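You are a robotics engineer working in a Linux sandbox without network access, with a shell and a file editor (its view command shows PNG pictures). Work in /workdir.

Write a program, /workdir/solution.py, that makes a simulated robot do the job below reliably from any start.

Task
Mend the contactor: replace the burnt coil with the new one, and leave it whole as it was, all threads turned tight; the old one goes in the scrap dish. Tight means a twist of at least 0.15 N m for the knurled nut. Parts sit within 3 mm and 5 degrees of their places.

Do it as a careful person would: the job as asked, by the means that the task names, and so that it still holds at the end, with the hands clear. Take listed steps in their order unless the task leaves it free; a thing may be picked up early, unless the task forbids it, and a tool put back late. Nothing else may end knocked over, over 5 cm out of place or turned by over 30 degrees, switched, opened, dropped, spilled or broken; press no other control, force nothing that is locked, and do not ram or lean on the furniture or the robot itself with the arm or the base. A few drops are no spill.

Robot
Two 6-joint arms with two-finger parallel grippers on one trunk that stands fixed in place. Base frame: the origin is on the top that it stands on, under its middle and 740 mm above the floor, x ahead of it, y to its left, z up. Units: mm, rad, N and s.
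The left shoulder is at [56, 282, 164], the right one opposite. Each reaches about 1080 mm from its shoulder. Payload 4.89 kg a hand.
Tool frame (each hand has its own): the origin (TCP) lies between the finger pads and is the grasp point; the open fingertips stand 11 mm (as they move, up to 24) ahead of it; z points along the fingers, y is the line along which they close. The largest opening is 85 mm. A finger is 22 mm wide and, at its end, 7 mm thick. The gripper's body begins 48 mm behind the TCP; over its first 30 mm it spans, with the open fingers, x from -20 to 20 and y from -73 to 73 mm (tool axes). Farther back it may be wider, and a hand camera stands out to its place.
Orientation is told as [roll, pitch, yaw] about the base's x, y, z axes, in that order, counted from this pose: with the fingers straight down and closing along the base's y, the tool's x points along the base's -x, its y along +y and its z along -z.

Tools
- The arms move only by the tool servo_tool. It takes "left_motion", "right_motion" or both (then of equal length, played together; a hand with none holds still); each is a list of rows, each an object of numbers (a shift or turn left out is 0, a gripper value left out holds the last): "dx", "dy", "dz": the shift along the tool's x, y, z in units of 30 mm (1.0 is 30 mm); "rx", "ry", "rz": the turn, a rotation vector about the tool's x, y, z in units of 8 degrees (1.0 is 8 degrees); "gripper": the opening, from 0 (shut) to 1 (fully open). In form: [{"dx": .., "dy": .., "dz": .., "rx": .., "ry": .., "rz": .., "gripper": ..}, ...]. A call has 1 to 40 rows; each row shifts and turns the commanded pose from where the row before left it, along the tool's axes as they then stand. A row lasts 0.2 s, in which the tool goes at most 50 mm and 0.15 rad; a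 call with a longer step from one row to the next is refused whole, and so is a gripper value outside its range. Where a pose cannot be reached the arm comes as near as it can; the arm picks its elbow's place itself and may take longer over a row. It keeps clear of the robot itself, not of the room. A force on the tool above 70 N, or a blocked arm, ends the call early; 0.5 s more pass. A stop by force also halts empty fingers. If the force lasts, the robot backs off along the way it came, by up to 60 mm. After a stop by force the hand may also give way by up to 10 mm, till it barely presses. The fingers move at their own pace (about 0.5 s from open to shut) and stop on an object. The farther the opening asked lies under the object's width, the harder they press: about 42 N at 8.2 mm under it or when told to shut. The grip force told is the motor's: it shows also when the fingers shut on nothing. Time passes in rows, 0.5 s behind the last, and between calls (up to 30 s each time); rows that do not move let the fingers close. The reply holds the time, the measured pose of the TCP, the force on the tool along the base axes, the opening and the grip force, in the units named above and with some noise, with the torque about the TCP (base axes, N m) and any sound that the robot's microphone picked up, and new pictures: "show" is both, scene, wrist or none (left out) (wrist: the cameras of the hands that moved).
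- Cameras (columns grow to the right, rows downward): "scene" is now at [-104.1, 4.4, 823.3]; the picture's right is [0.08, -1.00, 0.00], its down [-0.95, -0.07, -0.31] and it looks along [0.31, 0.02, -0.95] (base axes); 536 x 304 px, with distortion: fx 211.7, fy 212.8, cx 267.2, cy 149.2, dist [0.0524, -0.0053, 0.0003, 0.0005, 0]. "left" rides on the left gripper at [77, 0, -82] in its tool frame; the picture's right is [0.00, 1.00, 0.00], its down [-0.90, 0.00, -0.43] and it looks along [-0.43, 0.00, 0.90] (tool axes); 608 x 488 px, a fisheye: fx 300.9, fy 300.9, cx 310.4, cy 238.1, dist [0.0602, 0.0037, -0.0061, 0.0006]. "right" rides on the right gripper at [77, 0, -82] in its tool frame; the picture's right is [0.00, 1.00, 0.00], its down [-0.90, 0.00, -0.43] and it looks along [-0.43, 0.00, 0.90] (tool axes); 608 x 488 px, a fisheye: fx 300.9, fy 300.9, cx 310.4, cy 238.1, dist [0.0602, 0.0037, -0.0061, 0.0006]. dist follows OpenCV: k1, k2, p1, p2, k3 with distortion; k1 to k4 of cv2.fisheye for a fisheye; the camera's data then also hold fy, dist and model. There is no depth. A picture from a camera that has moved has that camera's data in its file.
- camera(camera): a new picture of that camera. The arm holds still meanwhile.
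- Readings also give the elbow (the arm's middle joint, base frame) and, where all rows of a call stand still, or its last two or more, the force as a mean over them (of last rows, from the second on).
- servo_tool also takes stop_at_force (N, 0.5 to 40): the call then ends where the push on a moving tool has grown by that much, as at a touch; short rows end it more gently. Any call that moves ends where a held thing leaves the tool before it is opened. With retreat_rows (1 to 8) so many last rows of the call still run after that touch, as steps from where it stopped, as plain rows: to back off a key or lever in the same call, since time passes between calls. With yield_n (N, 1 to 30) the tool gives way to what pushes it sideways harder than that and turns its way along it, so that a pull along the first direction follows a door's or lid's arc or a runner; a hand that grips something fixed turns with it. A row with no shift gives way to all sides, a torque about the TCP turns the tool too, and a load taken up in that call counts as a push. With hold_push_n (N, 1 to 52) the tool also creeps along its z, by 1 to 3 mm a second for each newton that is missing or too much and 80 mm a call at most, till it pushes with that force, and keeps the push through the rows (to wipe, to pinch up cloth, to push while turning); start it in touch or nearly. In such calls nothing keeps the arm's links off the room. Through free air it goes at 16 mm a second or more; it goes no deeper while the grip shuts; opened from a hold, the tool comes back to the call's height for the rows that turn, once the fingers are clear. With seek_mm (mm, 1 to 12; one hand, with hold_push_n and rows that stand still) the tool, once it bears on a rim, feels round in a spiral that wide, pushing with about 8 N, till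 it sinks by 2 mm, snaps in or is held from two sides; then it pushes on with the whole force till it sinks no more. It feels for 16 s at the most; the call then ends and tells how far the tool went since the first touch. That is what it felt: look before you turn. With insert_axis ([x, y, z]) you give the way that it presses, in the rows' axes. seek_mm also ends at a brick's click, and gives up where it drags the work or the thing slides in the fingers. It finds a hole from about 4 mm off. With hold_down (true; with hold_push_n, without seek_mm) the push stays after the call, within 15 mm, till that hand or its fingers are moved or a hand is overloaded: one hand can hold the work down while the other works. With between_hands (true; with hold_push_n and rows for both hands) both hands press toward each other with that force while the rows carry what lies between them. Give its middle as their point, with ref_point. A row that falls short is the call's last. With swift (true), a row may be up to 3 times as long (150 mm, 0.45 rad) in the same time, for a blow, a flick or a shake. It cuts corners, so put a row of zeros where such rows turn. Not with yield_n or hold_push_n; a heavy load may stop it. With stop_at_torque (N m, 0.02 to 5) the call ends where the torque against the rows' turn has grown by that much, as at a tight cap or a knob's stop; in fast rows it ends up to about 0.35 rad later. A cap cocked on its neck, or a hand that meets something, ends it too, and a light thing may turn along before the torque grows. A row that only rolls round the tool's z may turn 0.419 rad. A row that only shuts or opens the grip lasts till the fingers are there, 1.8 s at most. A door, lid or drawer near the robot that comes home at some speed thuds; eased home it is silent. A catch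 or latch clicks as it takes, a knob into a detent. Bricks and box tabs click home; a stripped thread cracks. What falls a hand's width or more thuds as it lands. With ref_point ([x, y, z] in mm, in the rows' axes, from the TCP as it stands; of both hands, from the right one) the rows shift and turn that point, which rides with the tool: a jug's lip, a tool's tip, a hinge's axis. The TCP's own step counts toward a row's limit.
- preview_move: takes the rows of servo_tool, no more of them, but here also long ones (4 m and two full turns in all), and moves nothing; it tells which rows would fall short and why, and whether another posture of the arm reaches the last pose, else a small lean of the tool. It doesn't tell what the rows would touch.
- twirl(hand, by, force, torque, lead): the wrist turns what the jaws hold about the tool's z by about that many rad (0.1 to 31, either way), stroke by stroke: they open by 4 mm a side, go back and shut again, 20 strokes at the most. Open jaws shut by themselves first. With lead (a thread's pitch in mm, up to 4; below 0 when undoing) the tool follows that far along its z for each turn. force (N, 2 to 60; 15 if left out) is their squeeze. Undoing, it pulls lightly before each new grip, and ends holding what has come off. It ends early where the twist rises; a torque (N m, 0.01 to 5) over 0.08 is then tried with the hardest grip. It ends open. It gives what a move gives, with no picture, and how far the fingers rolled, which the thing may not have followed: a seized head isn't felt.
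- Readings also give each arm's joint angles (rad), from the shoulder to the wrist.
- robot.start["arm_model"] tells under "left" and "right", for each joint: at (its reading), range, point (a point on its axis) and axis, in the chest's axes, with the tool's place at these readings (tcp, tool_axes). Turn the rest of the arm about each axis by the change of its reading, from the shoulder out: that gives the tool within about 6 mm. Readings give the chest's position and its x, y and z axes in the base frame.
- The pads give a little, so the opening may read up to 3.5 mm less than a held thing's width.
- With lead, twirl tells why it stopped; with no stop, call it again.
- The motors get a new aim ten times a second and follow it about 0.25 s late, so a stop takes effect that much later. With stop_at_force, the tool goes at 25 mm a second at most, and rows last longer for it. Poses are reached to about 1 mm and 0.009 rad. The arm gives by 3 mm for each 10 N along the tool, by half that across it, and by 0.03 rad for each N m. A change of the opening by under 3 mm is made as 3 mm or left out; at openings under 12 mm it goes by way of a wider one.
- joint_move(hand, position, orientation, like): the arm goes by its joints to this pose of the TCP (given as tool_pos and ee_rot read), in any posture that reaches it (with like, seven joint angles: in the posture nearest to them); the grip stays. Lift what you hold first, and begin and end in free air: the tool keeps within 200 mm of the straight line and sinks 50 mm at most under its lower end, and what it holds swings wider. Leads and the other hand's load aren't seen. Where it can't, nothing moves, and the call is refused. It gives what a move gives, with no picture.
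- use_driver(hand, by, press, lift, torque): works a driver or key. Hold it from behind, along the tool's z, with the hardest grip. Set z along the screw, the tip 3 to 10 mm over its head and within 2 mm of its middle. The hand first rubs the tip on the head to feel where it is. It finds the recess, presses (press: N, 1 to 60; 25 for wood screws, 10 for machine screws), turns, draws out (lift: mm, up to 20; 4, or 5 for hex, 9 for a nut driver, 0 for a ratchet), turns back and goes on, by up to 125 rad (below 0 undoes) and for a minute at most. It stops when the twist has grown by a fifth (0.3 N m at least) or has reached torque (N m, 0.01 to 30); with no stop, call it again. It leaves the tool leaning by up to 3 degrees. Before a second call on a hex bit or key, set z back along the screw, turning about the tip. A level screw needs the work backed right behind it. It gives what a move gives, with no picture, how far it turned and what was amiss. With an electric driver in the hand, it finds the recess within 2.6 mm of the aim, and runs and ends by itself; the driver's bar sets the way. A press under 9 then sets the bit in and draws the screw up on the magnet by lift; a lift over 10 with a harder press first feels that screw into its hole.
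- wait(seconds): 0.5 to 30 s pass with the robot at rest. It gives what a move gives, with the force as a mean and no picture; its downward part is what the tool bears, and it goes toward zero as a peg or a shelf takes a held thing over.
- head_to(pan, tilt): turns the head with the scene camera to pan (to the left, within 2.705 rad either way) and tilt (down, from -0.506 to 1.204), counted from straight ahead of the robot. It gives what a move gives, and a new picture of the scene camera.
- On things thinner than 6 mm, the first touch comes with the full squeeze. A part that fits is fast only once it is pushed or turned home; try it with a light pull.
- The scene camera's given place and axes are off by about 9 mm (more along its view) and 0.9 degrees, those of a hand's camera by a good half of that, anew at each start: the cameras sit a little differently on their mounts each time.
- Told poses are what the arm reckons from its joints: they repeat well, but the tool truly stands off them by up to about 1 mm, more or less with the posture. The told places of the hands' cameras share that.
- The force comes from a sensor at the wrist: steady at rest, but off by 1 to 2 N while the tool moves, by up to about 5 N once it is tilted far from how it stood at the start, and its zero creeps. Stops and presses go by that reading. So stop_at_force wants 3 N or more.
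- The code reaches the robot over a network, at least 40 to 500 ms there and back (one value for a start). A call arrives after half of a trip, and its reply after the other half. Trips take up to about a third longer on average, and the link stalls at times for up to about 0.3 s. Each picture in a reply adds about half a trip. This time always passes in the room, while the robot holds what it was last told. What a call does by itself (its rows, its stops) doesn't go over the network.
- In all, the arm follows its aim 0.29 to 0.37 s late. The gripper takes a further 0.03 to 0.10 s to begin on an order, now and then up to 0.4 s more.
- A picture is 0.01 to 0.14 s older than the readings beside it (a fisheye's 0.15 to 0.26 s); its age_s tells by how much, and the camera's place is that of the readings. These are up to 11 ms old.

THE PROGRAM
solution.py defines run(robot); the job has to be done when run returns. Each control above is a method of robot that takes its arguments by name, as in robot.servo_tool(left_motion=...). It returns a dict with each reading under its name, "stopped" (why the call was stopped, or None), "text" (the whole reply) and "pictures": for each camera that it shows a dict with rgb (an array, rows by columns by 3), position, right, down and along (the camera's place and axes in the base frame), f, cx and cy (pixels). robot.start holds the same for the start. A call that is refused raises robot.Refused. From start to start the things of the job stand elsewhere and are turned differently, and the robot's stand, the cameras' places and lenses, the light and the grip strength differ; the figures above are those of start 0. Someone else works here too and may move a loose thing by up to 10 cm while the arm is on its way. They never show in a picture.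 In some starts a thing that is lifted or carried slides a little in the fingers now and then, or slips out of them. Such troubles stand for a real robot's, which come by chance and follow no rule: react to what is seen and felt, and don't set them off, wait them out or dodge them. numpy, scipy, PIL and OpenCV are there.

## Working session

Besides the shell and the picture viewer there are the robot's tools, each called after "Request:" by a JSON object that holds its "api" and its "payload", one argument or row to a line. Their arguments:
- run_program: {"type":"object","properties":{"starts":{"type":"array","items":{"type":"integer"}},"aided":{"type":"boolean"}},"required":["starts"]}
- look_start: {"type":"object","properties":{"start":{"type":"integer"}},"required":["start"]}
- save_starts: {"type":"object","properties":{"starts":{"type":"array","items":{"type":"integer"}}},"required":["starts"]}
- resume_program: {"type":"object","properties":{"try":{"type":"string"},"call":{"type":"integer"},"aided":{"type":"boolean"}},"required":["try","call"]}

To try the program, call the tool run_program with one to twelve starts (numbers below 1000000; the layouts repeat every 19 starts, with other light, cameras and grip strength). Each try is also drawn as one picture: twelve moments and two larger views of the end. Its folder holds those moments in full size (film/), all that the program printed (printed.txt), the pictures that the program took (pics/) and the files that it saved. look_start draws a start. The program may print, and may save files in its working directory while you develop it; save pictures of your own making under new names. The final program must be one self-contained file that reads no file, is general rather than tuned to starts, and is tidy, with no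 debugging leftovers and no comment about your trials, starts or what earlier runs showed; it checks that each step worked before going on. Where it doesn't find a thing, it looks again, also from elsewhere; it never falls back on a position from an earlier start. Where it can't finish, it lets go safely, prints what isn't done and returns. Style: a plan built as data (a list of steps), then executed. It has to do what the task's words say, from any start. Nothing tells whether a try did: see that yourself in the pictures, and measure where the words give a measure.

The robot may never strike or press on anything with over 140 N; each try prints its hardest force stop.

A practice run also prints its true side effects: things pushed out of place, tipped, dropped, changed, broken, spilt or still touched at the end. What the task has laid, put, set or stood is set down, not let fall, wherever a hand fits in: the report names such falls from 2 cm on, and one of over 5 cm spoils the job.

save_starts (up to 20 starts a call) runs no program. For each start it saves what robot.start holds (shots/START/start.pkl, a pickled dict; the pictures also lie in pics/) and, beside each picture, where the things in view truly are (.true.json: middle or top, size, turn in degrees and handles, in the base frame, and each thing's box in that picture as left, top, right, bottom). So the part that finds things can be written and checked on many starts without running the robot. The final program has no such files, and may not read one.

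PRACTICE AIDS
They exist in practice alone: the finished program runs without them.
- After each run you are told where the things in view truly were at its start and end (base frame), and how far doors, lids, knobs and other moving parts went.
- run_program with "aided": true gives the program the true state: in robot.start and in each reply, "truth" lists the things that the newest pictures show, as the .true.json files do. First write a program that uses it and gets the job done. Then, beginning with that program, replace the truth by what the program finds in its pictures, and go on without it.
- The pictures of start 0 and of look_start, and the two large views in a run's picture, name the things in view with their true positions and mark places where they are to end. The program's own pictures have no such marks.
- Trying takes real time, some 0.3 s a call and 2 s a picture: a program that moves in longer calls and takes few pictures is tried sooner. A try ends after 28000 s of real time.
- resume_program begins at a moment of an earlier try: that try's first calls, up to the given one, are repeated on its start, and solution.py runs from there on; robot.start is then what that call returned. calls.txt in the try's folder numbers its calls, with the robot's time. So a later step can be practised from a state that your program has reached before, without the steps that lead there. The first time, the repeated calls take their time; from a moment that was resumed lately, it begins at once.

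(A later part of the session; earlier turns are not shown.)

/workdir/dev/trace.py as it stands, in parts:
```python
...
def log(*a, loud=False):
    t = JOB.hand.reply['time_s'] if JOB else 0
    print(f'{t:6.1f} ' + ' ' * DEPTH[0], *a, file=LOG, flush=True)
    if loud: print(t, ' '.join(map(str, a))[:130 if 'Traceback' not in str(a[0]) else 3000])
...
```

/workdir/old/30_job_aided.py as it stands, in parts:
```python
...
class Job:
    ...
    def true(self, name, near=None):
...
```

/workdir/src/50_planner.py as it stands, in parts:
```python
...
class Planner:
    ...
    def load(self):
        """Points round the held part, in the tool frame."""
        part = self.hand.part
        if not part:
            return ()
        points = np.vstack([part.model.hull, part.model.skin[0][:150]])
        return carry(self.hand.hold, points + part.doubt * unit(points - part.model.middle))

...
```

```bash
cd /workdir && cat src/20_models.py
```

```text
# ---------------------------------------------------------------- models of the things

@dataclass
class Solid:
    """A box or a cylinder of one material, perhaps with a hole along its z."""
    material: str
    place: np.ndarray
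    half: np.ndarray
    hole: np.ndarray = None
    round: bool = False

    def at(self, place):
        return replace(self, place=place @ self.place)

    def grown(self, by):
        return replace(self, half=self.half + by)

    @property
    def corners(self):
        return carry(self.place, grid_points(*[(-half, half) for half in self.half]))

    def crossing(self, start, rays, half):
        """Where rays enter and leave the endless prism with these half widths."""
        if self.round:
            square = (rays[:, :2] ** 2).sum(1)
            middle = -(rays[:, :2] @ start[:2]) / square
            chord = middle ** 2 - (start[:2] @ start[:2] - half[0] ** 2) / square
            chord = np.sign(chord) * np.sqrt(np.abs(chord))
            return middle - chord, middle + chord
        middle, chord = -start[:2] / rays[:, :2], half[:2] / np.abs(rays[:, :2])
        return (middle - chord).max(1), (middle + chord).min(1)

    def hit(self, eye, rays):
        """How far each ray runs till it meets the solid."""
        start, rays = (eye - self.place[:3, 3]) @ self.place[:3, :3], rays @ self.place[:3, :3] + 1e-12
        enter, leave = self.crossing(start, rays, self.half)
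        middle, chord = -start[2] / rays[:, 2], self.half[2] / np.abs(rays[:, 2])
        enter, leave = np.maximum(enter, middle - chord), np.minimum(leave, middle + chord)
        if self.hole is not None:
            first, last = self.crossing(start, rays, self.hole)
            enter = np.where((first < enter) & (enter < last), last, enter)
        return np.where((enter < leave) & (leave > 0), np.maximum(enter, 0), np.inf)

    def distance(self, points):
        local = np.abs((points - self.place[:3, 3]) @ self.place[:3, :3])

        def outside(half):
            if self.round:
                return np.hypot(local[..., 0], local[..., 1]) - half[0]
            x, y = local[..., 0] - half[0], local[..., 1] - half[1]
            return np.hypot(np.maximum(x, 0), np.maximum(y, 0)) + np.minimum(np.maximum(x, y), 0)
        side, end = outside(self.half), local[..., 2] - self.half[2]
        if self.hole is not None:
            side = np.maximum(side, -outside(self.hole))
        return np.hypot(np.maximum(side, 0), np.maximum(end, 0)) + np.minimum(np.maximum(side, end), 0)

    def rim(self, half, shares):
        """Points round the prism's outline, with their outward normals, and its length."""
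        if self.round:
            normals = np.c_[np.cos(2 * PI * shares), np.sin(2 * PI * shares), 0 * shares]
            return half[0] * normals, normals, 2 * PI * half[0]
        corners = np.array([[1, -1], [1, 1], [-1, 1], [-1, -1], [1, -1]]) * half[:2]
        marks = np.r_[0, np.cumsum(np.abs(np.diff(corners, axis=0)).sum(1))]
        way = shares * marks[-1]
        angle = (np.searchsorted(marks, way, 'right') - 1) * PI / 2
        return (np.c_[np.interp(way, marks, corners[:, 0]), np.interp(way, marks, corners[:, 1]), 0 * way],
                np.c_[np.cos(angle), np.sin(angle), 0 * way], marks[-1])

    def skin(self, spacing):
        """Points spread over the surface, with their normals."""
        def spread(area):
            count = int(area / spacing ** 2 + 0.5)
            return (np.arange(count) + 0.5) / max(count, 1), np.arange(count) * 0.618034 % 1
        points, normals = [], []
        for half, sign in ((self.half, 1), (self.hole, -1)):
            if half is not None:
                length = self.rim(half, np.zeros(1))[2]
                around, up = spread(2 * self.half[2] * length)
                wall, outward, _ = self.rim(half, around)
                points.append(wall + np.outer(2 * up - 1, self.half[2] * UP))
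                normals.append(sign * outward)
        for sign in (-1, 1):
            face = np.c_[2 * np.transpose(spread(4 * self.half[0] * self.half[1])) - 1]
            points.append(np.c_[face, np.full(len(face), sign)] * self.half)
            normals.append(np.tile(sign * UP, (len(face), 1)))
        points, normals = carry(self.place, np.vstack(points)), np.vstack(normals) @ self.place[:3, :3].T
        real = self.distance(points) < 1e-3
        return points[real], normals[real]

    def edges(self, eye, spacing):
        """Points on the edges and on the outline as seen from the eye, with their directions."""
        def steps(length):
            count = int(length / spacing + 0.5)
            return (np.arange(count) + 0.5) / max(count, 1)
        points, directions, rise = [], [], self.half[2] * UP
        for half in (self.half, self.hole):
            if half is None:
                continue
            rim, outward, _ = self.rim(half, steps(self.rim(half, np.zeros(1))[2]))
            for sign in (1, -1) if self.half[2] > 0.3 else (1,):
                points.append(rim + sign * rise)
                directions.append(np.cross(UP, outward))
            if self.round:
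                x, y, _ = (eye - self.place[:3, 3]) @ self.place[:3, :3]
                angles = np.arctan2(y, x) + np.arccos(min(half[0] / np.hypot(x, y), 1)) * np.array([-1, 1])
                corners = self.rim(half, angles / (2 * PI))[0]
            else:
                corners = grid_points([-half[0], half[0]], [-half[1], half[1]], [0])
            line = np.outer(2 * steps(2 * self.half[2]) - 1, rise)
            points.append((corners[:, None] + line).reshape(-1, 3))
            directions.append(np.tile(UP, (len(points[-1]), 1)))
        return carry(self.place, np.vstack(points)), np.vstack(directions) @ self.place[:3, :3].T


def box(material, x, y, z, hole=None):
    """A box between bounds; a single number stands for its negative and itself."""
    low, high = np.transpose([(-v, v) if np.isscalar(v) else sorted(v) for v in (x, y, z)])
    return Solid(material, frame((low + high) / 2), (high - low) / 2, None if hole is None else np.array(hole))


def drum(material, xy, radius, z, hole=None):
    return Solid(material, frame([*xy, np.mean(z)]), np.array([radius, radius, (z[1] - z[0]) / 2]),
                 None if hole is None else np.array([hole, hole]), True)


def bar(start, end, half, across=(1.0, 0, 0), round=False, beyond=0.0):
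    """A piece of the robot between two points."""
    along = np.subtract(end, start)
    length = np.linalg.norm(along)
    side = np.cross(along, np.add(across, 1e-6))
    side /= np.linalg.norm(side)
    axes = np.c_[np.cross(side, along / length), side, along / length]
    return Solid('any', frame(np.add(start, end) / 2, axes), np.r_[half, length / 2 + beyond], None, round)


def cast(solids, eye, rays):
    """For each ray, how far it runs and the index of the solid that it meets (-1 for none)."""
    depth, index = np.full(len(rays), np.inf), np.full(len(rays), -1)
    for number, solid in enumerate(solids):
        way = solid.place[:3, 3] - eye
        clear = way @ way - solid.half @ solid.half
        near = np.flatnonzero(rays @ way > np.sqrt(clear)) if clear > 0 else np.arange(len(rays))
        if len(near):
            run = solid.hit(eye, rays[near])
            first = run < depth[near]
            depth[near[first]], index[near[first]] = run[first], number
    return depth, index


def gaps(solids, points, enough=30.0):
    """How far each point is from the nearest of these solids, counted up to what is enough."""
    flat = points.reshape(-1, 3)
    least, low, high = np.full(len(flat), enough), flat.min(0), flat.max(0)
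    for solid in solids:
        middle, reach = solid.place[:3, 3], np.abs(solid.place[:3, :3]) @ solid.half + enough
        if (middle + reach > low).all() and (middle - reach < high).all():
            near = np.flatnonzero(flat[:, 2] < middle[2] + reach[2])
            least[near] = np.minimum(least[near], solid.distance(flat[near]))
    return least.reshape(points.shape[:-1])


@dataclass
class Mark:
    """A stripe or a label on a model's -x side: a band that is redder than the plain band beside it."""
    x: float
    height: float
    plain: float
    redder: float
    least_pixels_per_mm: float


class Model:
    """The shape and the materials of a thing."""

    def __init__(self, *solids, mark=None):
        self.solids, self.mark = solids, mark
        corners = np.vstack([solid.corners for solid in solids if solid.material != 'mat'])
        self.low, self.high = corners.min(0), corners.max(0)
        self.middle, self.size = (self.low + self.high) / 2, self.high - self.low
        self.radius = np.linalg.norm(self.size) / 2
        self.round = all(solid.round for solid in solids)

    def at(self, place):
        return [solid.at(place) for solid in self.solids]

    @cached_property
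    def skin(self):
        """Points on the surface in random order, their normals and materials, and from where each is seen."""
        spacing = self.radius / 10
        pieces = [solid.skin(spacing) for solid in self.solids]
        points, normals = (np.vstack(column) for column in zip(*pieces))
        materials = np.concatenate([np.full(len(piece[0]), MATERIALS.index(solid.material))
                                    for solid, piece in zip(self.solids, pieces)])
        bare = np.min([solid.distance(points + 0.05 * normals) for solid in self.solids], 0) > 0
        order = np.random.default_rng(0).permutation(np.flatnonzero(bare))
        points, normals, materials = points[order], normals[order], materials[order]
        seen = []
        for eye in self.middle + 6 * self.radius * DIRECTIONS:
            way = points - eye
            run = np.linalg.norm(way, axis=1)
            behind = ((way * normals).sum(1) > -0.05 * run)
            seen.append(behind | (cast(self.solids, eye, way / run[:, None])[0] > run - 0.3))
        return points, normals, materials, np.array(seen)

    @cached_property
    def hull(self):
        """The corners of the convex hull."""
        points = np.vstack([solid.edges(self.middle + 1e3, 2.0)[0] if solid.round else solid.corners
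                            for solid in self.solids if solid.material != 'mat'])
        return points[ConvexHull(points).vertices]

    @cached_property
    def rests(self):
        """The directions that point up when the thing lies at rest."""
        weight = np.average([solid.place[:3, 3] for solid in self.solids], 0,
                            [solid.half.prod() for solid in self.solids])
        faces = ConvexHull(self.hull).equations
        feet = weight - (faces[:, :3] @ weight + faces[:, 3])[:, None] * faces[:, :3]
        rests = [UP]
        for up in -faces[(feet @ faces[:, :3].T + faces[:, 3]).max(1) < 0.3, :3]:
            up = np.array([np.hypot(*up[:2]), 0, up[2]]) if self.round else up
            if (np.array(rests) @ up).max() < 0.99:
                rests.append(up)
        return np.array(rests)

    def laid(self, places, floor):
        """The same places, raised or lowered till the thing touches a level floor."""
        places = places.copy()
        places[..., 2, 3] = floor - (places[..., 2, :3] @ self.hull.T).min(-1)
        return places

    def rested(self, place, floor):
        """The nearest place in which the thing lies at rest on a level floor."""
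        rests, middle = self.rests @ place[:3, :3].T, carry(place, self.middle)
        level = Rotation.align_vectors([UP], [rests[np.argmax(rests[:, 2])]])[0].as_matrix()
        return self.laid(frame(middle, level) @ frame(-middle) @ place, floor)


def spread_directions(count):
    index = np.arange(count) + 0.5
    z, angle = 1 - 2 * index / count, PI * (1 + 5 ** 0.5) * index
    return np.c_[np.sqrt(1 - z * z) * np.cos(angle), np.sqrt(1 - z * z) * np.sin(angle), z]


def coil_model(flange, winding, mark=None):
    hole = (6.55, 8.7)
    return Model(box(flange, 16.9, 19, (0, 1.9), hole), box(flange, 16.9, 19, (26.1, 28), hole),
                 box(winding, 15.7, 18.1, (1.9, 26.1), hole),
                 *[box('brass', (15.7 * s, 23 * s), (11.5 * s, 16.5 * s), (24.5, 25.9)) for s in SIGNS], mark=mark)


def fingertip(width):
    """How far the fingertips stand ahead of the TCP."""
    return 24 - 13 * (width / FULL_OPEN) ** 2.6


def gripper_solids(width):
    """The fingers and the palm in the tool frame, as far as they hide things from the camera."""
    tip, pad = fingertip(width), width / 2
    solids = [box('any', 21, 42, (-110, -47))]
    for s in SIGNS:
        solids += [box('any', 11.5, (s * pad, s * (pad + 8)), (tip - 38, tip + 0.5)),
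                   box('any', 9, (s * (pad + 7), s * (pad + 15)), (tip - 40, tip - 5)),
                   box('any', 15, (s * (pad + 2), s * (pad + 35)), (tip - 54, tip - 37)),
                   bar([0, s * (pad + 7), tip - 44], [0, s * 13, -84], (20, 7), beyond=5),
                   bar([0, s * (pad + 25), tip - 46], [0, s * (60 + width / 10), -84], (16, 9), beyond=7)]
    return solids


@cache
def gripper_points(width):
    """Points on the skin of the gripper and of its camera, in the tool frame."""
    points = [drum('any', (0, 0), 38, (-200, -85)).skin(22)[0]]
    fittings = [box('any', (-56, -30), 20, (-122, -78)), box('any', (40, 96), 17, (-112, -74))]
    for solid in gripper_solids(width) + fittings:
        spacing = np.linalg.norm(solid.half) / 2.4
        points += [solid.corners, solid.edges(UP, spacing)[0], solid.skin(1.5 * spacing)[0]]
    return np.vstack(points)


DIRECTIONS = spread_directions(120)
SIGNS = (-1, 1)
STUDS = [(-31, 19), (31, -19)]
NUT = Model(drum('dark', (0, 0), 11.75, (9.7, 17), hole=2.5), drum('dark', (0, 0), 6.3, (0, 9.7), hole=2.5))
COVER = Model(
    box('white', 40, 28, (0, 59.5), hole=(37.5, 25.5)), box('white', 40, 28, (59.5, 62)),
    box('orange', 5, 7, (62, 62.1)), box('orange', (-40.1, -40), 20, (3, 8.6)),
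    *[drum('metal', (15.5 * s, y), 4.8, (62, 62.1)) for s in SIGNS for y in (-16, 0, 16)],
    *[drum('metal', xy, 4, (62, 62.1)) for xy in STUDS],
    *[box('black', (40 * s, 40.1 * s), (y - 5, y + 5), (37.2, 48)) for s in SIGNS for y in (-16, 0, 16)],
    *[box('metal', 19, (28 * s, 28.1 * s), (8, 35)) for s in SIGNS], box('metal', 37.5, 25.5, (59.3, 59.5)),
    mark=Mark(40.1, 5.8, 14, 0.07, 0.15))
ARMATURE = Model(
    box('dark', 13.9, 19.9, (23.5, 36)), box('iron', 24, 7.7, (18, 25.5)), box('iron', 5.5, 7.7, (0, 18)),
    *[box('iron', (20 * s, 24 * s), 7.7, (0, 18)) for s in SIGNS],
    *[box('metal', (13.9 * s, 20 * s), (y - 3, y + 3), (32.5, 34.8)) for s in SIGNS for y in (-13, 0, 13)])
NEW_COIL, BURNT_COIL = coil_model('white', 'blue', Mark(15.7, 12, 18, 0.26, 0.6)), coil_model('brown', 'brown')
BASE = Model(
    box('plate', 59.7, 64.9, (0, 3.5)), box('dark', 40, 28, (3.5, 23.8), hole=(37.3, 25.3)),
    box('dark', 37.3, 25.3, (3.5, 12)), box('orange', (-40.1, -40), 20, (7.2, 14.7)),
    *[box('iron', x, 7.7, (12, 32)) for x in (5.5, (20, 24.2), (-20, -24.2))],
    *[box('brass', (18.5 * s, 23 * s), (11.5 * s, 16.5 * s), (12, 40)) for s in SIGNS],
    *[drum('metal', xy, 2.5, (12, 100)) for xy in STUDS],
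    *[drum('metal', (48 * s, 53 * t), 4.3, (3.5, 3.9)) for s in SIGNS for t in SIGNS])
WHOLE = Model(*BASE.solids[:2], *BASE.solids[-4:], *COVER.at(frame([0, 0, 24])),
              *[solid for xy in STUDS for solid in NUT.at(frame([*xy, 86]))], mark=Mark(40.1, 29.8, 38, 0.07, 0.15))
DISH = Model(box('yellow', 65, 55, (4, 28), hole=(62, 52)), box('yellow', 65, 55, (0, 4)))
LEAFLET = Model(
    *[replace(bar([96 * s, 0, 0], [0, 0, 265], (2, 210)), material='paper') for s in SIGNS],
    box('mat', (-150, -102), 270, (0, 0.1)), *[box('mat', (-102, -30), (216 * s, 270 * s), (0, 0.1)) for s in SIGNS])
CAMERA_STAND = [drum('any', (0, 0), 51, (0, 62)), drum('any', (0, 0), 33, (0, 90)),
                box('any', (-105, 69), 27, (84, 108)), bar([-8, 0, 105], [-165, 0, 800], (23, 23), round=True)]
TABLE = box('any', 2000, 2000, (-100, 0))
```

```bash
cd /workdir && cat src/25_vision.py
```

```text
# ---------------------------------------------------------------- seeing

def rigid(change):
    return frame(change[:3], Rotation.from_rotvec(change[3:6]).as_matrix())


def sample(image, pixels):
    """Values of an image between its pixels, for a table of pixels."""
    pixels = pixels.astype(np.float32)
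    return cv2.remap(image, pixels[..., 0], pixels[..., 1], cv2.INTER_LINEAR, borderMode=cv2.BORDER_REPLICATE)


class View:
    """A picture of a hand camera, with what is known of the robot in it."""

    def __init__(self, picture, mount, robot_solids):
        self.rgb = picture['rgb'].astype(np.float32)
        self.height, self.width = self.rgb.shape[:2]
        self.focus, self.middle = np.array([picture['f'], picture['fy']]), np.array([picture['cx'], picture['cy']])
        self.bend = np.r_[picture['dist'][::-1], 1.0]
        self.told, self.mount, self.robot_solids = camera_frame(picture), mount, robot_solids
        self.matches = {}

    @property
    def place(self):
        return self.told @ rigid(self.mount)

    @property
    def eye(self):
        return self.place[:3, 3]

    def to_pixels(self, local):
        radius = np.hypot(local[..., 0], local[..., 1]) + 1e-9
        angle = np.minimum(np.arctan2(radius, local[..., 2]), 1.5)
        scale = angle * np.polyval(self.bend.astype(angle.dtype), angle * angle) / radius
        return local[..., :2] * scale[..., None] * self.focus.astype(angle.dtype) + self.middle.astype(angle.dtype)

    def project(self, points):
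        place = self.place
        return self.to_pixels((points - place[:3, 3]) @ place[:3, :3])

    def rays(self, pixels):
        out = (pixels - self.middle) / self.focus
        radius = np.hypot(*out.T) + 1e-9
        angles = np.linspace(0, 1.5, 300)
        angle = np.interp(radius, angles * np.polyval(self.bend, angles ** 2), angles)
        return np.c_[out * (np.sin(angle) / radius)[:, None], np.cos(angle)] @ self.place[:3, :3].T

    def inside(self, pixels):
        return ((pixels > 3).all(-1) & (pixels < [self.width - 4, self.height - 4]).all(-1)
                & (np.linalg.norm(pixels - self.middle, axis=-1) < 1.08 * self.focus[0]))

    @cached_property
    def colours(self):
        """Redness, blueness and brightness of each pixel, counted from those of the green mat."""
        logs = np.log(cv2.GaussianBlur(self.rgb, (0, 0), 0.6) + 8)
        colours = logs @ np.array([[1, 0, 1 / 3], [-1, -1, 1 / 3], [0, 1, 1 / 3]], np.float32)
        some = colours[::4, ::4].reshape(-1, 3)
        green = (some[:, 0] + some[:, 1] < -0.2) & (some[:, :2] < -0.02).all(1) & (some[:, 1] > -0.5)
        return colours - np.median(some[green] if green.sum() > 200 else some, 0)

    def match(self, material):
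        """For each pixel, the log odds that it shows this material rather than just anything."""
        if material not in self.matches:
            odds = np.full((self.height, self.width), 0.0 if material == 'any' else 0.02, np.float32)
            for share, *numbers in COLOURS.get(material, ()):
                middle, spread = np.float32(numbers[:3]), np.float32(numbers[3:])
                miss = (((self.colours - middle) / spread) ** 2).sum(-1)
                odds += share * 0.03 / spread.prod() * (1 + miss / 6) ** -4.5
            self.matches[material] = odds if material == 'any' else np.log(odds)
        return self.matches[material]

    def trace(self, pixels, solids, mat):
        """The depth and the material of what these pixels should show."""
        solids = [s for s in solids if s.material != 'mat'] + self.robot_solids
        eye, rays = self.eye, self.rays(pixels)
        depth, index = cast(solids, eye, rays)
        materials = np.array([MATERIALS.index(s.material) for s in solids] + [0])[index]
        floor = eye[2] / np.maximum(-rays[:, 2], 1e-3)
        on_mat = (index < 0) & self.inside(pixels)
        if mat is not None:
            on_mat &= ((eye + floor[:, None] * rays)[:, :2] @ mat[:, :2].T + mat[:, 2]).max(1) < 0
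        materials[on_mat] = MATERIALS.index('mat')
        return np.where(self.inside(pixels), np.minimum(depth, floor + 20), 0), materials


class Evidence:
    """What a view says for a model standing somewhere before the things that are known."""

    def __init__(self, view, model, solids, mat):
        self.view, self.model = view, model
        size = (view.width, view.height)
        columns, rows = np.meshgrid(np.arange(view.width // 4) * 4 + 1.5, np.arange(view.height // 4) * 4 + 1.5)
        depth, behind = (v.reshape(rows.shape) for v in view.trace(np.c_[columns.ravel(), rows.ravel()], solids, mat))
        self.depth = cv2.resize(depth.astype(np.float32), size, interpolation=cv2.INTER_NEAREST)

        def region(index):
            mask = cv2.resize((behind == index).astype(np.uint8), size, interpolation=cv2.INTER_NEAREST)
            return cv2.dilate(mask, np.ones((5, 5), np.uint8)) > 0
        known = np.max([np.where(region(i), view.match(MATERIALS[i]), -9) for i in np.unique(behind)], 0)
        best = np.where(region(0), 0, 3).astype(np.float32)
        self.used = np.unique(model.skin[2])
        self.gains = []
        for material in (MATERIALS[index] for index in self.used):
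            if material == 'mat':
                gain = np.clip(view.match('mat'), -3, 0) * region(MATERIALS.index('mat'))
            else:
                gain = np.clip(view.match(material) - np.maximum(known, -2), -3, best)
            self.gains.append(gain.astype(np.float32))
        self.blurred = {}

    def score(self, places, count, blur, least=-3):
        """For each place, the gain summed over the model's outline, per area of its bounding circle."""
        view, model = self.view, self.model
        points, normals, materials, seen = model.skin
        blur *= view.focus[0] / np.median(np.linalg.norm(places[:, :3, 3] - view.eye, axis=1))
        blur = 2 * int(2 ** np.round(np.log2(max(blur, 0.5)))) + 1
        if (blur, least) not in self.blurred:
            self.blurred[blur, least] = np.array([cv2.blur(gain.clip(least), (blur, blur)) for gain in self.gains])
        share = len(points) / min(count, len(points))
        points, normals = np.float32(points[:count]), np.float32(normals[:count])
        layer = np.searchsorted(self.used, materials[:count])
        scores = []
        for some in np.array_split(np.linalg.inv(view.place) @ places, len(places) * count // 200000 + 1):
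            axes, shift = np.float32(some[:, :3, :3]), np.float32(some[:, :3, 3])
            local = points @ axes.transpose(0, 2, 1) + shift[:, None]
            eyes = -(shift[:, None] @ axes)[:, 0]
            run = np.sqrt((local * local).sum(-1))
            facing = np.maximum(eyes @ normals.T - (points * normals).sum(1), 0) / run
            facing *= seen[np.argmax((eyes - model.middle) @ DIRECTIONS.T, 1), :count]
            pixels = np.rint(view.to_pixels(local)).astype(np.int32)
            column, row = np.clip(pixels[..., 0], 0, view.width - 1), np.clip(pixels[..., 1], 0, view.height - 1)
            facing *= run < self.depth[row, column] + 6
            scores.append((facing * self.blurred[blur, least][layer, row, column]).sum(1))
        return np.concatenate(scores) * share / (100 * PI)


def edge_points(view, model, place, solids, mat):
    """The model's edges that the view should show: points, normals in the picture, materials on both sides."""
    eye = carry(np.linalg.inv(place), view.eye)
    spacing = np.clip(np.linalg.norm(eye) / 100, 1.2, 6)
    points, directions = (np.vstack(column) for column in zip(
        *[solid.edges(eye, spacing) for solid in model.solids if solid.material != 'mat']))
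    pixels = view.project(carry(place, points))
    along = view.project(carry(place, points + 0.1 * directions)) - pixels
    length = np.linalg.norm(along, axis=1)
    normals = along[:, ::-1] * [1, -1] / (length[:, None] + 1e-9)
    run = np.linalg.norm(points - eye, axis=1)
    probes = (pixels + np.array([-1.8, -0.3, 0.3, 1.8])[:, None, None] * normals).reshape(-1, 2)
    depth, materials = (v.reshape(4, -1) for v in view.trace(probes, model.at(place) + solids, mat))
    keep = (np.abs(depth[1:3] - run).min(0) < 1 + run / 100) & (depth[1:3].min(0) > run - 2 - run / 80)
    keep &= (materials[0] == materials[1]) & (materials[2] == materials[3]) & (length * run > 0.04 * view.focus[0])
    steps = np.diff(depth[..., None] * view.rays(probes).reshape(4, -1, 3), axis=0)
    steps /= np.linalg.norm(steps, axis=-1, keepdims=True) + 1e-9
    keep &= (materials[1] != materials[2]) | ((steps[:-1] * steps[1:]).sum(-1).min(0) < 0.97)
    return points[keep], normals[keep], materials[1:3, keep]


def match_edges(view, pixels, normals, materials, reach):
    """For each edge point, how far along its normal the picture's edge lies, and how sure that is."""
    offsets = np.arange(-2 * reach - 4, 2 * reach + 5) / 2
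    line = pixels[:, None] + offsets[:, None] * normals[:, None]
    values = sample(view.rgb, line)
    slope = np.linalg.norm(values[:, 2:] - values[:, :-2], axis=-1)[:, 2:-2]
    contrast = slope / (6 + 0.06 * values.mean(-1)[:, 3:-3])
    before, peak, after = slope[:, :-2], slope[:, 1:-1], slope[:, 2:]
    sure = (contrast ** 2 / (1 + contrast ** 2))[:, 1:-1] * (peak >= before) * (peak > after)
    for side, part in zip(materials, (line[:, :-8], line[:, 8:])):
        for index in np.unique(side):
            sure[side == index] /= 1 + np.exp(-sample(view.match(MATERIALS[index]), part[side == index]) - 1)
    best = np.arange(len(sure)), np.argmax(sure * np.exp(-(offsets[4:-4] / (reach + 1)) ** 2), 1)
    bow = 2 * peak[best] - before[best] - after[best] + 1e-6
    return offsets[4:-4][best[1]] + np.clip((after[best] - before[best]) / bow, -1, 1) / 4, sure[best]


def nudged(places, model, changes, axes):
    """Places shifted along these axes and turned round them about the model's middle."""
    turned = Rotation.from_rotvec(changes[..., 3:6] @ axes.T).as_matrix() @ places[..., :3, :3]
    out = np.zeros(turned.shape[:-2] + (4, 4))
    out[..., :3, :3], out[..., 3, 3] = turned, 1
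    out[..., :3, 3] = places[..., :3, 3] + (places[..., :3, :3] - turned) @ model.middle + changes[..., :3] @ axes.T
    return out


def fit_edges(views, model, place, spread, solids, mat, reaches=(4, 3, 2), mount=None, axes=np.eye(3)):
    """Moves a model till its edges lie on the pictures'. The spread tells how far it may shift and turn.
    Returns the place and the share of its edges that were found. If a mount is given, it is fitted too."""
    spread = np.r_[spread, MOUNT_SPREAD * (mount is not None)]
    free, change, found = np.flatnonzero(spread), np.zeros(12), 0.0
    if mount is not None:
        change[6:] = mount

    def apply(values):
        change[free] = values * spread[free]
        if mount is not None:
            mount[:] = change[6:]
        return nudged(place, model, change, axes)
    values = change[free] / spread[free]
    for reach in reaches:
        now, pairs = apply(values), []
        for view in views:
            points, normals, materials = edge_points(view, model, now, solids, mat)
            if len(points) > 5:
                pixels = view.project(carry(now, points))
                offsets, sure = match_edges(view, pixels, normals, materials, reach)
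                pairs.append((view, points, normals, pixels + offsets[:, None] * normals, sure,
                              np.where(materials[0] == materials[1], 0.3, 1)))
        if not pairs:
            return place, 0.0
        sure, worth = (np.concatenate([pair[i] for pair in pairs]) for i in (4, 5))

        def misses(values):
            now = apply(values)
            return np.concatenate([((view.project(carry(now, points)) - goals) * normals).sum(1)
                                   for view, points, normals, goals, *_ in pairs])
        miss = misses(values)
        slopes = np.transpose([misses(values + 0.01 * unit) - miss for unit in np.eye(len(free))]) * 100
        step = np.zeros(len(free))
        for scale in np.geomspace(reach, reach / 3, 6):
            weighed = slopes.T * sure * worth / (1 + ((miss + slopes @ step) / scale) ** 2) ** 2
            step = -np.linalg.solve(weighed @ slopes + np.eye(len(free)), weighed @ miss + values)
        values = values + step
        found = (sure * worth * np.exp(-((miss + slopes @ step) / 1.2) ** 2)).sum() / (worth.sum() + 10)
    return apply(values), found


def apart(places, model, limit, count):
    """The indices of the first places that each put the model somewhere else."""
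    marks = places[:, None, :3, 3] + (model.middle + model.radius * 0.6 * np.eye(3)[2 * model.round:]) \
        @ places[:, :3, :3].transpose(0, 2, 1)
    left, chosen = np.arange(len(places)), []
    while len(left) and len(chosen) < count:
        chosen.append(left[0])
        left = left[np.linalg.norm(marks[left] - marks[left[0]], axis=-1).max(1) > limit]
    return chosen


def scores(evidence, places, *options):
    return np.mean([one.score(places, *options) for one in evidence], 0)


def climb(evidence, places, spread, count):
    """From so many of the most promising places, climbs to those that the evidence speaks for most."""
    model, chance, step = evidence[0].model, np.random.default_rng(0), max(spread[:3])
    order = np.argsort(-scores(evidence, places, 200, step))[:3000]
    places = places[order[apart(places[order], model, 1.5 * step, count)]]
    for shrink in 0.72 ** np.arange(9):
        changes = chance.normal(size=(len(places), 32, 6)) * spread * shrink
        changes[:, 0] = 0
        tries = nudged(np.repeat(places, 32, 0), model, changes.reshape(-1, 6), np.eye(3))
        score = scores(evidence, tries, 900, step * shrink / 2).reshape(-1, 32)
        order = np.argsort(-score.max(1))
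        places = tries[order * 32 + score.argmax(1)[order]]
        places = places[apart(places, model, 2.5, max(int(count * shrink ** 0.6), 4))]
    return places


@dataclass
class Sighting:
    place: np.ndarray
    colours: float
    edges: float

    @property
    def score(self):
        return self.colours + 2 * self.edges


def mark_in_front(views, model, place, solids):
    """The place, turned half round if the pictures show the model's mark on its other side."""
    mark, vote = model.mark, 0.0
    for view, side in product(views if mark else (), SIGNS):
        along, up = -side * np.linspace(0, 12, 21), np.linspace(-1.5, 1.5, 5)
        bands = carry(place, [grid_points([side * mark.x], along, z + up) for z in (mark.height, mark.plain)])
        way = view.eye - bands
        run, pixels = np.linalg.norm(way, axis=-1), view.project(bands)
        clarity = np.mean(side * way @ place[:3, 0] * view.focus[0] / run ** 2) - mark.least_pixels_per_mm
        depth = view.trace(pixels.reshape(-1, 2), model.at(place) + solids, None)[0]
        if clarity > 0 and np.mean(np.abs(depth - run.ravel()) < 2) > 0.8:
            marked, plain = sample(view.colours, pixels)[..., 0].mean(1)
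            vote -= side * clarity * np.clip((marked - plain) / mark.redder - 1, -1, 1)
    return place @ HALF_ROUND if vote < 0 else place


def lying_places(model, middles, ups, turns):
    """Places with the model's middle at each of these points, each of these of its directions up, at all turns."""
    axes = np.array([turn(angle) @ Rotation.align_vectors([UP], [up])[0].as_matrix()
                     for up in ups for angle in (turns if np.hypot(*up[:2]) or not model.round else turns[:1])])
    places = np.tile(np.eye(4), (len(middles), len(axes), 1, 1))
    places[..., :3, :3], places[..., :3, 3] = axes, np.asarray(middles)[:, None] - axes @ model.middle
    return places.reshape(-1, 4, 4)


def square_of_points(middle, reach, step, height):
    steps = np.arange(-(reach // step), reach // step + 1) * step
    return grid_points(middle[0] + steps, middle[1] + steps, np.atleast_1d(height))


class Mat:
    """Where the green mat has been seen."""
    CELL, CORNER = 5.0, np.array([-300.0, -700.0])

    def __init__(self):
        self.free, self.blocked = np.zeros((2, 240, 300), bool)
        self.border = None

    def add(self, view):
        cells = np.dstack([*np.indices(self.free.shape) * self.CELL, np.zeros(self.free.shape)]) + [*self.CORNER, 0]
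        pixels = view.project(cells)
        self.free |= ndimage.binary_opening(view.inside(pixels) & (sample(view.match('mat'), pixels) > 0),
                                            np.ones((3, 3)))
        patches = ndimage.label(self.free)[0]
        large = self.free & (np.bincount(patches.ravel()) > 400)[patches]
        if large.any():
            self.border = ConvexHull(cells[large][:, :2]).equations

    def block(self, middle, reach):
        low, high = (np.rint((middle + sign * reach - self.CORNER) / self.CELL).astype(int) for sign in SIGNS)
        self.blocked[low[0]:high[0], low[1]:high[1]] = True

    def covers(self, points):
        cells = np.rint((points[..., :2] - self.CORNER) / self.CELL).astype(int)
        cells = np.clip(cells, 0, np.subtract(self.free.shape, 1))
        return (self.free & ~self.blocked)[cells[..., 0], cells[..., 1]]


def camera_frame(picture):
    axes = np.transpose([picture['right'], picture['down'], picture['along']])
    return frame(picture['position'], Rotation.from_matrix(axes).as_matrix())


MOUNT_SPREAD = np.array([4, 4, 8, 0.008, 0.008, 0.008])
```

```bash
cd /workdir && ls shots | head -30; ls runs/037_start57 runs/037_start57/film; python - <<'E'
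import json,glob
for s in range(19):
    f=glob.glob(f'shots/{s}/pics/*scene*.true.json')
    if not f: continue
    t=json.load(open(f[0]))
    if s==0: print(json.dumps(t)[:1800])
E
```

```text
0
1
10
11
12
13
14
15
16
17
18
2
3
4
5
6
7
8
9
runs/037_start57:
calls.txt
d013_scan_near_nut.pkl
d016_examine_near_nut.pkl
d018_scan_near_nut.pkl
d021_examine_near_nut.pkl
d035_held_armature.pkl
d036_scan_armature.pkl
d039_examine_armature.pkl
d042_scan_burnt_coil.pkl
d045_examine_burnt_coil.pkl
d047_scan_burnt_coil.pkl
d050_examine_burnt_coil.pkl
d053_scan_burnt_coil.pkl
d056_examine_burnt_coil.pkl
d079_scan_near_nut.pkl
d082_examine_near_nut.pkl
d084_scan_near_nut.pkl
d087_examine_near_nut.pkl
d090_examine_near_nut.pkl
d091_scan_near_nut.pkl
d094_examine_near_nut.pkl
film
film.png
log.txt
pics
printed.txt
solution.py

runs/037_start57/film:
00_0s.png
01_24s.png
02_72s.png
03_106s.png
04_142s.png
05_183s.png
06_272s.png
07_341s.png
08_441s.png
09_572s.png
10_800s.png
11_918s.png
{"time_s": 0.0, "things": [{"name": "new coil", "centre": [278.0, -18.0, 14.0], "size": [38.0, 46.0, 28.0], "yaw": 99.0, "tilt": 0, "foot_top_z": [0.0, 28.0], "box": [273, 121, 283, 132]}, {"name": "contactor cover", "centre": [160.0, 40.0, 55.0], "size": [56.0, 80.0, 62.0], "yaw": -90.0, "tilt": 0, "foot_top_z": [24.0, 86.0], "box": [253, 136, 270, 161]}, {"name": "knurled nut", "centre": [129.0, 59.0, 95.0], "size": [24.0, 24.0, 18.0], "yaw": -90.0, "tilt": 0, "foot_top_z": [86.0, 104.0], "box": [252, 149, 259, 156]}, {"name": "knurled nut", "centre": [191.0, 21.0, 95.0], "size": [24.0, 24.0, 18.0], "yaw": -90.0, "tilt": 0, "foot_top_z": [86.0, 104.0], "box": [264, 134, 270, 140]}, {"name": "con scrap", "top": [130.0, -149.0, 4.0], "size": [124.0, 104.0], "yaw": 156.0}, {"name": "contactor leaflet",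 "centre": [434.0, 31.0, 133.0], "size": [420.0, 193.0, 265.0], "yaw": -85.0, "tilt": 0, "foot_top_z": [0.0, 265.0], "box": [208, 36, 333, 113]}]}
```

```bash
cd /workdir && python - <<'E'
import json,glob,cv2,numpy as np
ims=[]
for s in range(19):
    f=glob.glob(f'shots/{s}/pics/*scene*.true.json')
    t=json.load(open(f[0]))
    d={x['name']:x for x in t['things']}
    print(s,{k[:12]:(v.get('centre') or v.get('top'))[:2] for k,v in d.items() if k!='knurled nut'}, d['contactor leaflet']['yaw'])
    im=cv2.imread(f[0].replace('.true.json','.png'))[0:230,130:410]
    cv2.putText(im,str(s),(5,15),0,0.5,(0,0,255),2)
    ims.append(im)
ims.append(ims[0]*0)
cv2.imwrite('tmp/all.png',np.vstack([np.hstack(ims[i*5:i*5+5]) for i in range(4)]))
E
```

```text
0 {'new coil': [278.0, -18.0], 'contactor co': [160.0, 40.0], 'con scrap': [130.0, -149.0], 'contactor le': [434.0, 31.0]} -85.0
1 {'new coil': [104.0, 15.0], 'contactor co': [260.0, -10.0], 'con scrap': [265.0, -249.0], 'contactor le': [498.0, -3.0], 'scrap dish': [265.0, -249.0]} -81.0
2 {'new coil': [66.0, 117.0], 'contactor co': [160.0, 40.0], 'con scrap': [105.0, -154.0], 'contactor le': [373.0, 161.0]} -99.0
3 {'new coil': [156.0, -18.0], 'contactor co': [260.0, 90.0], 'con scrap': [290.0, -67.0], 'contactor le': [533.0, 115.0], 'scrap dish': [290.0, -67.0]} -92.0
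4 {'new coil': [178.0, -120.0], 'contactor co': [260.0, -10.0], 'con scrap': [340.0, -178.0], 'contactor le': [554.0, -112.0]} -91.0
5 {'new coil': [173.0, -32.0], 'contactor co': [310.0, 40.0], 'con scrap': [341.0, -227.0], 'contactor le': [595.0, 18.0], 'scrap dish': [341.0, -227.0]} -93.0
6 {'new coil': [133.0, 45.0], 'contactor co': [260.0, 90.0], 'con scrap': [287.0, -64.0], 'contactor le': [532.0, 45.0], 'scrap dish': [287.0, -64.0]} -98.0
7 {'new coil': [87.0, -13.0], 'contactor co': [210.0, 40.0], 'con scrap': [257.0, -219.0], 'contactor le': [489.0, 83.0]} -96.0
8 {'new coil': [150.0, -71.0], 'contactor co': [310.0, 90.0], 'con scrap': [338.0, -129.0], 'contactor le': [569.0, 111.0], 'scrap dish': [338.0, -129.0]} -88.0
9 {'new coil': [83.0, 65.0], 'contactor co': [210.0, 40.0], 'con scrap': [243.0, -193.0], 'contactor le': [480.0, 33.0]} -92.0
10 {'new coil': [176.0, 99.0], 'contactor co': [260.0, 40.0], 'con scrap': [307.0, -140.0], 'contactor le': [535.0, 35.0], 'scrap dish': [307.0, -140.0]} -94.0
11 {'new coil': [102.0, -66.0], 'contactor co': [260.0, 90.0], 'con scrap': [332.0, -58.0], 'contactor le': [537.0, 16.0], 'scrap dish': [332.0, -58.0]} -91.0
12 {'new coil': [296.0, 229.0], 'contactor co': [310.0, 90.0], 'con scrap': [311.0, -115.0], 'contactor le': [573.0, 148.0], 'scrap dish': [311.0, -115.0]} -88.0
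13 {'new coil': [165.0, -71.0], 'contactor co': [260.0, 90.0], 'con scrap': [304.0, -123.0], 'contactor le': [547.0, 142.0], 'scrap dish': [304.0, -123.0]} -88.0
14 {'new coil': [130.0, 24.0], 'contactor co': [310.0, 140.0], 'con scrap': [371.0, -70.0], 'contactor le': [593.0, 164.0], 'scrap dish': [371.0, -70.0]} -86.0
15 {'new coil': [4.0, 91.0], 'contactor co': [160.0, 90.0], 'con scrap': [169.0, -136.0], 'contactor le': [418.0, 76.0], 'scrap dish': [169.0, -136.0]} -90.0
16 {'new coil': [197.0, 1.0], 'contactor co': [310.0, 140.0], 'con scrap': [326.0, -127.0], 'scrap dish': [326.0, -127.0], 'contactor le': [547.0, 208.0]} -93.0
17 {'new coil': [165.0, 180.0], 'contactor co': [260.0, 90.0], 'con scrap': [176.0, -125.0], 'contactor le': [490.0, 1.0]} -95.0
18 {'new coil': [66.0, 158.0], 'contactor co': [210.0, 140.0], 'con scrap': [184.0, -65.0], 'contactor le': [497.0, 101.0], 'scrap dish': [184.0, -65.0]} -87.0
```

View /workdir/tmp/all.png

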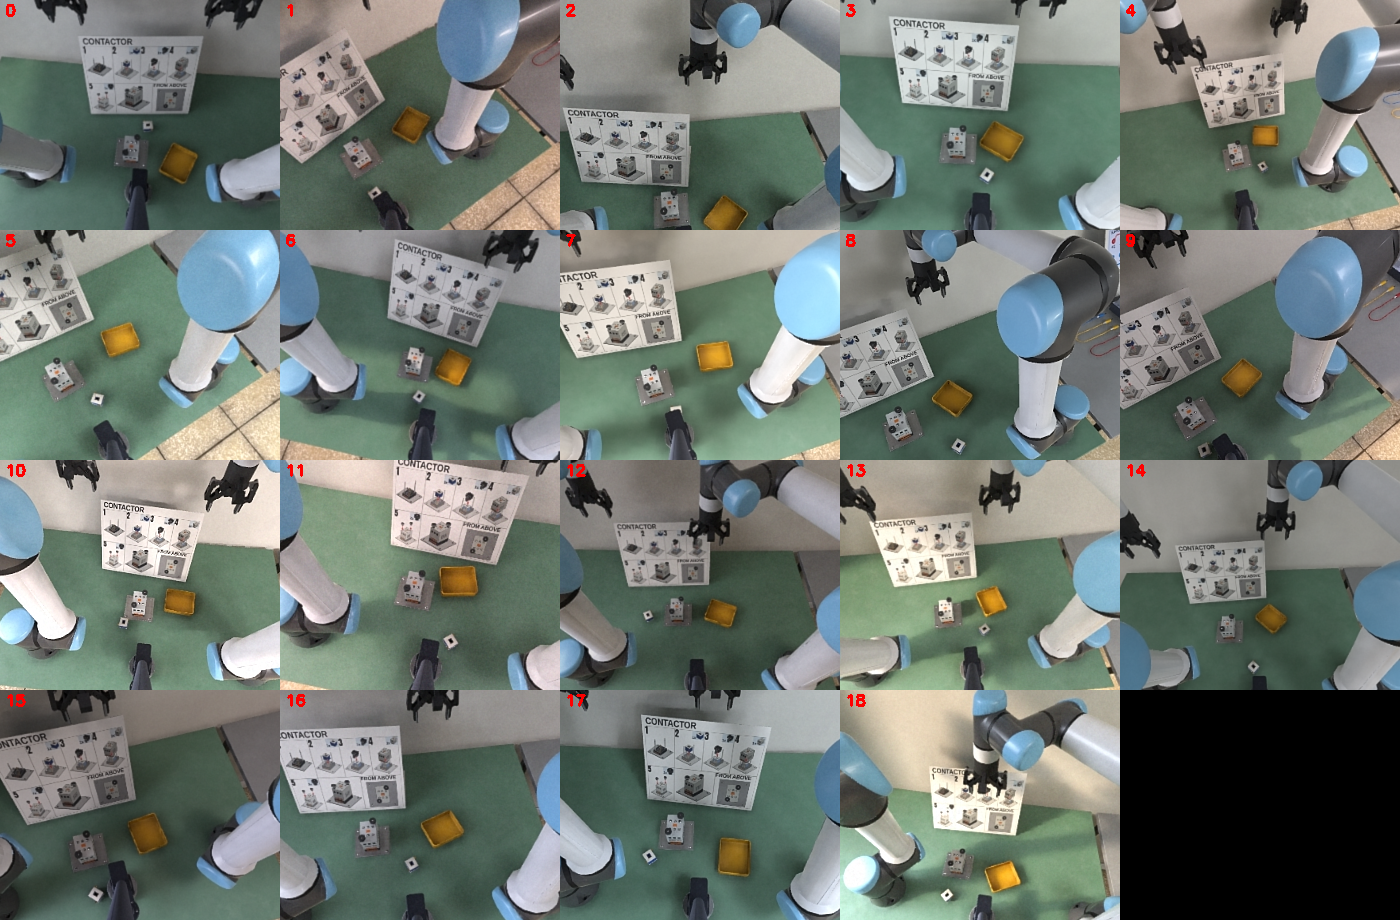

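```bash
cd /workdir && python - <<'E'
import json,glob,cv2,numpy as np,pickle
for s in range(19):
    st=pickle.load(open(f'shots/{s}/start.pkl','rb'))
    t=json.load(open(glob.glob(f'shots/{s}/pics/*scene*.true.json')[0]))
    d={x['name']:x for x in t['things']}
    p=st['pictures']['scene']
    xs,ys=np.meshgrid(np.arange(-300,1000,5.),np.arange(-900,900,5.),indexing='ij')
    P=np.dstack([xs,ys,0*xs])-p['position']
    L=np.dstack([P@np.array(p[k]) for k in('right','down','along')])
    K=np.array([[p['f'],0,p['cx']],[0,p['fy'],p['cy']],[0,0,1]])
    px=cv2.projectPoints(L.reshape(-1,3),np.zeros(3),np.zeros(3),K,np.array(p['dist']))[0].reshape(*xs.shape,2).astype(np.float32)
    im=cv2.remap(p['rgb'],px[...,0],px[...,1],cv2.INTER_LINEAR).astype(float)+8
    g=(np.log(im[...,1]/im[...,0])>0.18)&(np.log(im[...,1]/im[...,2])>0.05)
    g=cv2.morphologyEx(g.astype(np.uint8),cv2.MORPH_OPEN,np.ones((5,5)))>0
    far=[xs[g[:,j],j].max() if g[:,j].any() else np.nan for j in range(0,360,20)]
    print(s,d['contactor leaflet']['centre'][0],d['contactor cover']['centre'][0],' '.join('%4.0f'%v for v in far))
E
grep -n "blocked" runs/037_start57/log.txt | head; cat runs/037_start57/printed.txt | tail -5
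```

```text
0 434.0 160.0  nan  nan  nan  nan  545  545  550  435  335  240  315  310  500  560  560  565  nan  nan
1 498.0 260.0  nan  nan  nan  nan  nan  nan  nan  nan  nan  380  190  280  595  510  410  nan  nan  nan
2 373.0 160.0  nan  nan  nan  nan  565  565  565  565  565  nan  265  280  300  315  565  575  575  nan
3 533.0 260.0  nan  nan  nan  nan  645  645  650  650  430  415  425  430  435  655  655  660  275  nan
4 554.0 260.0  nan  nan  nan  245  665  665  450  225  140  nan  400  630  670  630  650  670  nan  nan
5 595.0 310.0  nan  nan  nan  715  720  720  720  485  490  495  500  505  720  725  725  725  nan  nan
6 532.0 260.0  nan  nan  nan  nan  675  675  680  670  415  430  445  460  505  690  690  695  695  nan
7 489.0 210.0  nan  nan  nan  nan  600  605  605  610  365  380  390  405  415  625  630  630  nan  nan
8 569.0 310.0  nan  nan  nan  nan  720  720  715  715  475  475  470  465  465  705  705  275  nan  nan
9 480.0 210.0  nan  nan  nan  600  600  605  605  435  365  365  375  375  570  610  610  610  nan  nan
10 535.0 260.0  nan  nan  nan  650  670  645  670  180  430  440  450  455  655  675  685  685  nan  nan
11 537.0 260.0  nan  nan  nan  nan  670  650  670  nan  210  nan  nan  230  nan  nan  nan  nan  nan  nan
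12 573.0 310.0  nan  nan  nan  nan  690  690  690  600  545  465  460  460  455  575  710  705  275  nan
13 547.0 260.0  nan  nan  nan  nan  635  635  635  635  630  165  175  210  nan  450  505  625  625  nan
14 593.0 310.0  nan  nan  nan  nan  705  705  705  700  700  490  480  475  465  565  690  690  690  nan
15 418.0 160.0  nan  nan  nan  nan  565  550  450  370  320  320  320  320  320  565  455  515  290  nan
16 547.0 310.0  nan  nan  nan  nan  705  705  700  700  700  420  425  430  435  445  690  690  320  nan
17 490.0 260.0  nan  nan  nan  nan  665  665  665  370  380  390  400  405  665  670  670  670  255  nan
18 497.0 210.0  nan  nan  nan  nan  190  620  620  615  410  400  395  390  385  540  610  615  295  315
346: 878.8      !! carry Failure the arm did not get to [383.2 351.8  66.3   0.    1.1] (the arm was blocked (hand on something outside) near nut [368. 348.  70.   0.   1.]
354: 883.3       !! carry Failure the arm did not get to [364.5 348.3  70.3  -0.    0.9] (the arm was blocked (hand on something outside) near nut [365. 348.  71.   0.   1.]
362: 886.1       !! carry Failure the arm did not get to [377.8 348.2  70.7  -0.    0.9] (the arm was blocked (hand on something outside) near nut [364. 348.  71.   0.   1.]
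370: 888.9       !! carry Failure the arm did not get to [377.  348.5  71.3   0.    0.9] (the arm was blocked (hand on something outside) near nut [363. 349.  72.   0.   1.]
378: 891.8       !! carry Failure the arm did not get to [376.1 348.7  72.   -0.    0.9] (the arm was blocked (hand on something outside) near nut [362. 349.  73.   0.   1.]
386: 894.6       !! carry Failure the arm did not get to [374.9 349.1  72.9   0.    0.9] (the arm was blocked near nut [361. 350.  73.   0.   1.]
394: 898.2       !! carry Failure the arm did not get to [374.4 349.5  73.1   0.    0.9] (the arm was blocked (hand on something outside) near nut [348. 349.  74.   0.   1.]
402: 902.2       !! carry Failure the arm did not get to [361.3 349.3  73.7   0.    0.9] (the arm was blocked near nut [344. 349.  75.   0.   1.]
410: 906.1       !! carry Failure the arm did not get to [357.2 349.1  75.    0.    0.9] (the arm was blocked (hand on something outside) near nut [342. 349.  76.   0.   1.]
411: 906.1   !! do Failure the arm did not get to [357.2 349.1  75.    0.    0.9] (the arm was blocked (hand on something outside) near nut [342. 349.  76.   0.   1.]
906.1 !! carry Failure the arm did not get to [357.2 349.1  75.    0.    0.9] (the arm was blocked (hand on something outside) near nut 
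906.1 !! do Failure the arm did not get to [357.2 349.1  75.    0.    0.9] (the arm was blocked (hand on something outside) near nut [34
Stopped: the arm did not get to [357.2 349.1  75.    0.    0.9] (stopped in row 3 (left hand): the arm was blocked (hand on something outside); the commanded pose is now the measured one). Not done: screw the near nut tight; screw the far nut tight; go over the near nut again, now that the cover is drawn down; go over the far nut again; check that the burnt coil lies in the dish; take the hand away.
910.4 !! carry Failure the arm did not get to [355.3 348.6  70.   -0.    0.9] (the arm was blocked near nut [355. 348.  74.   0.   1.]
918.2 end cpu 198 views 95 mount [ 5.61  0.85  9.03 -0.02 -0.    0.01]
```

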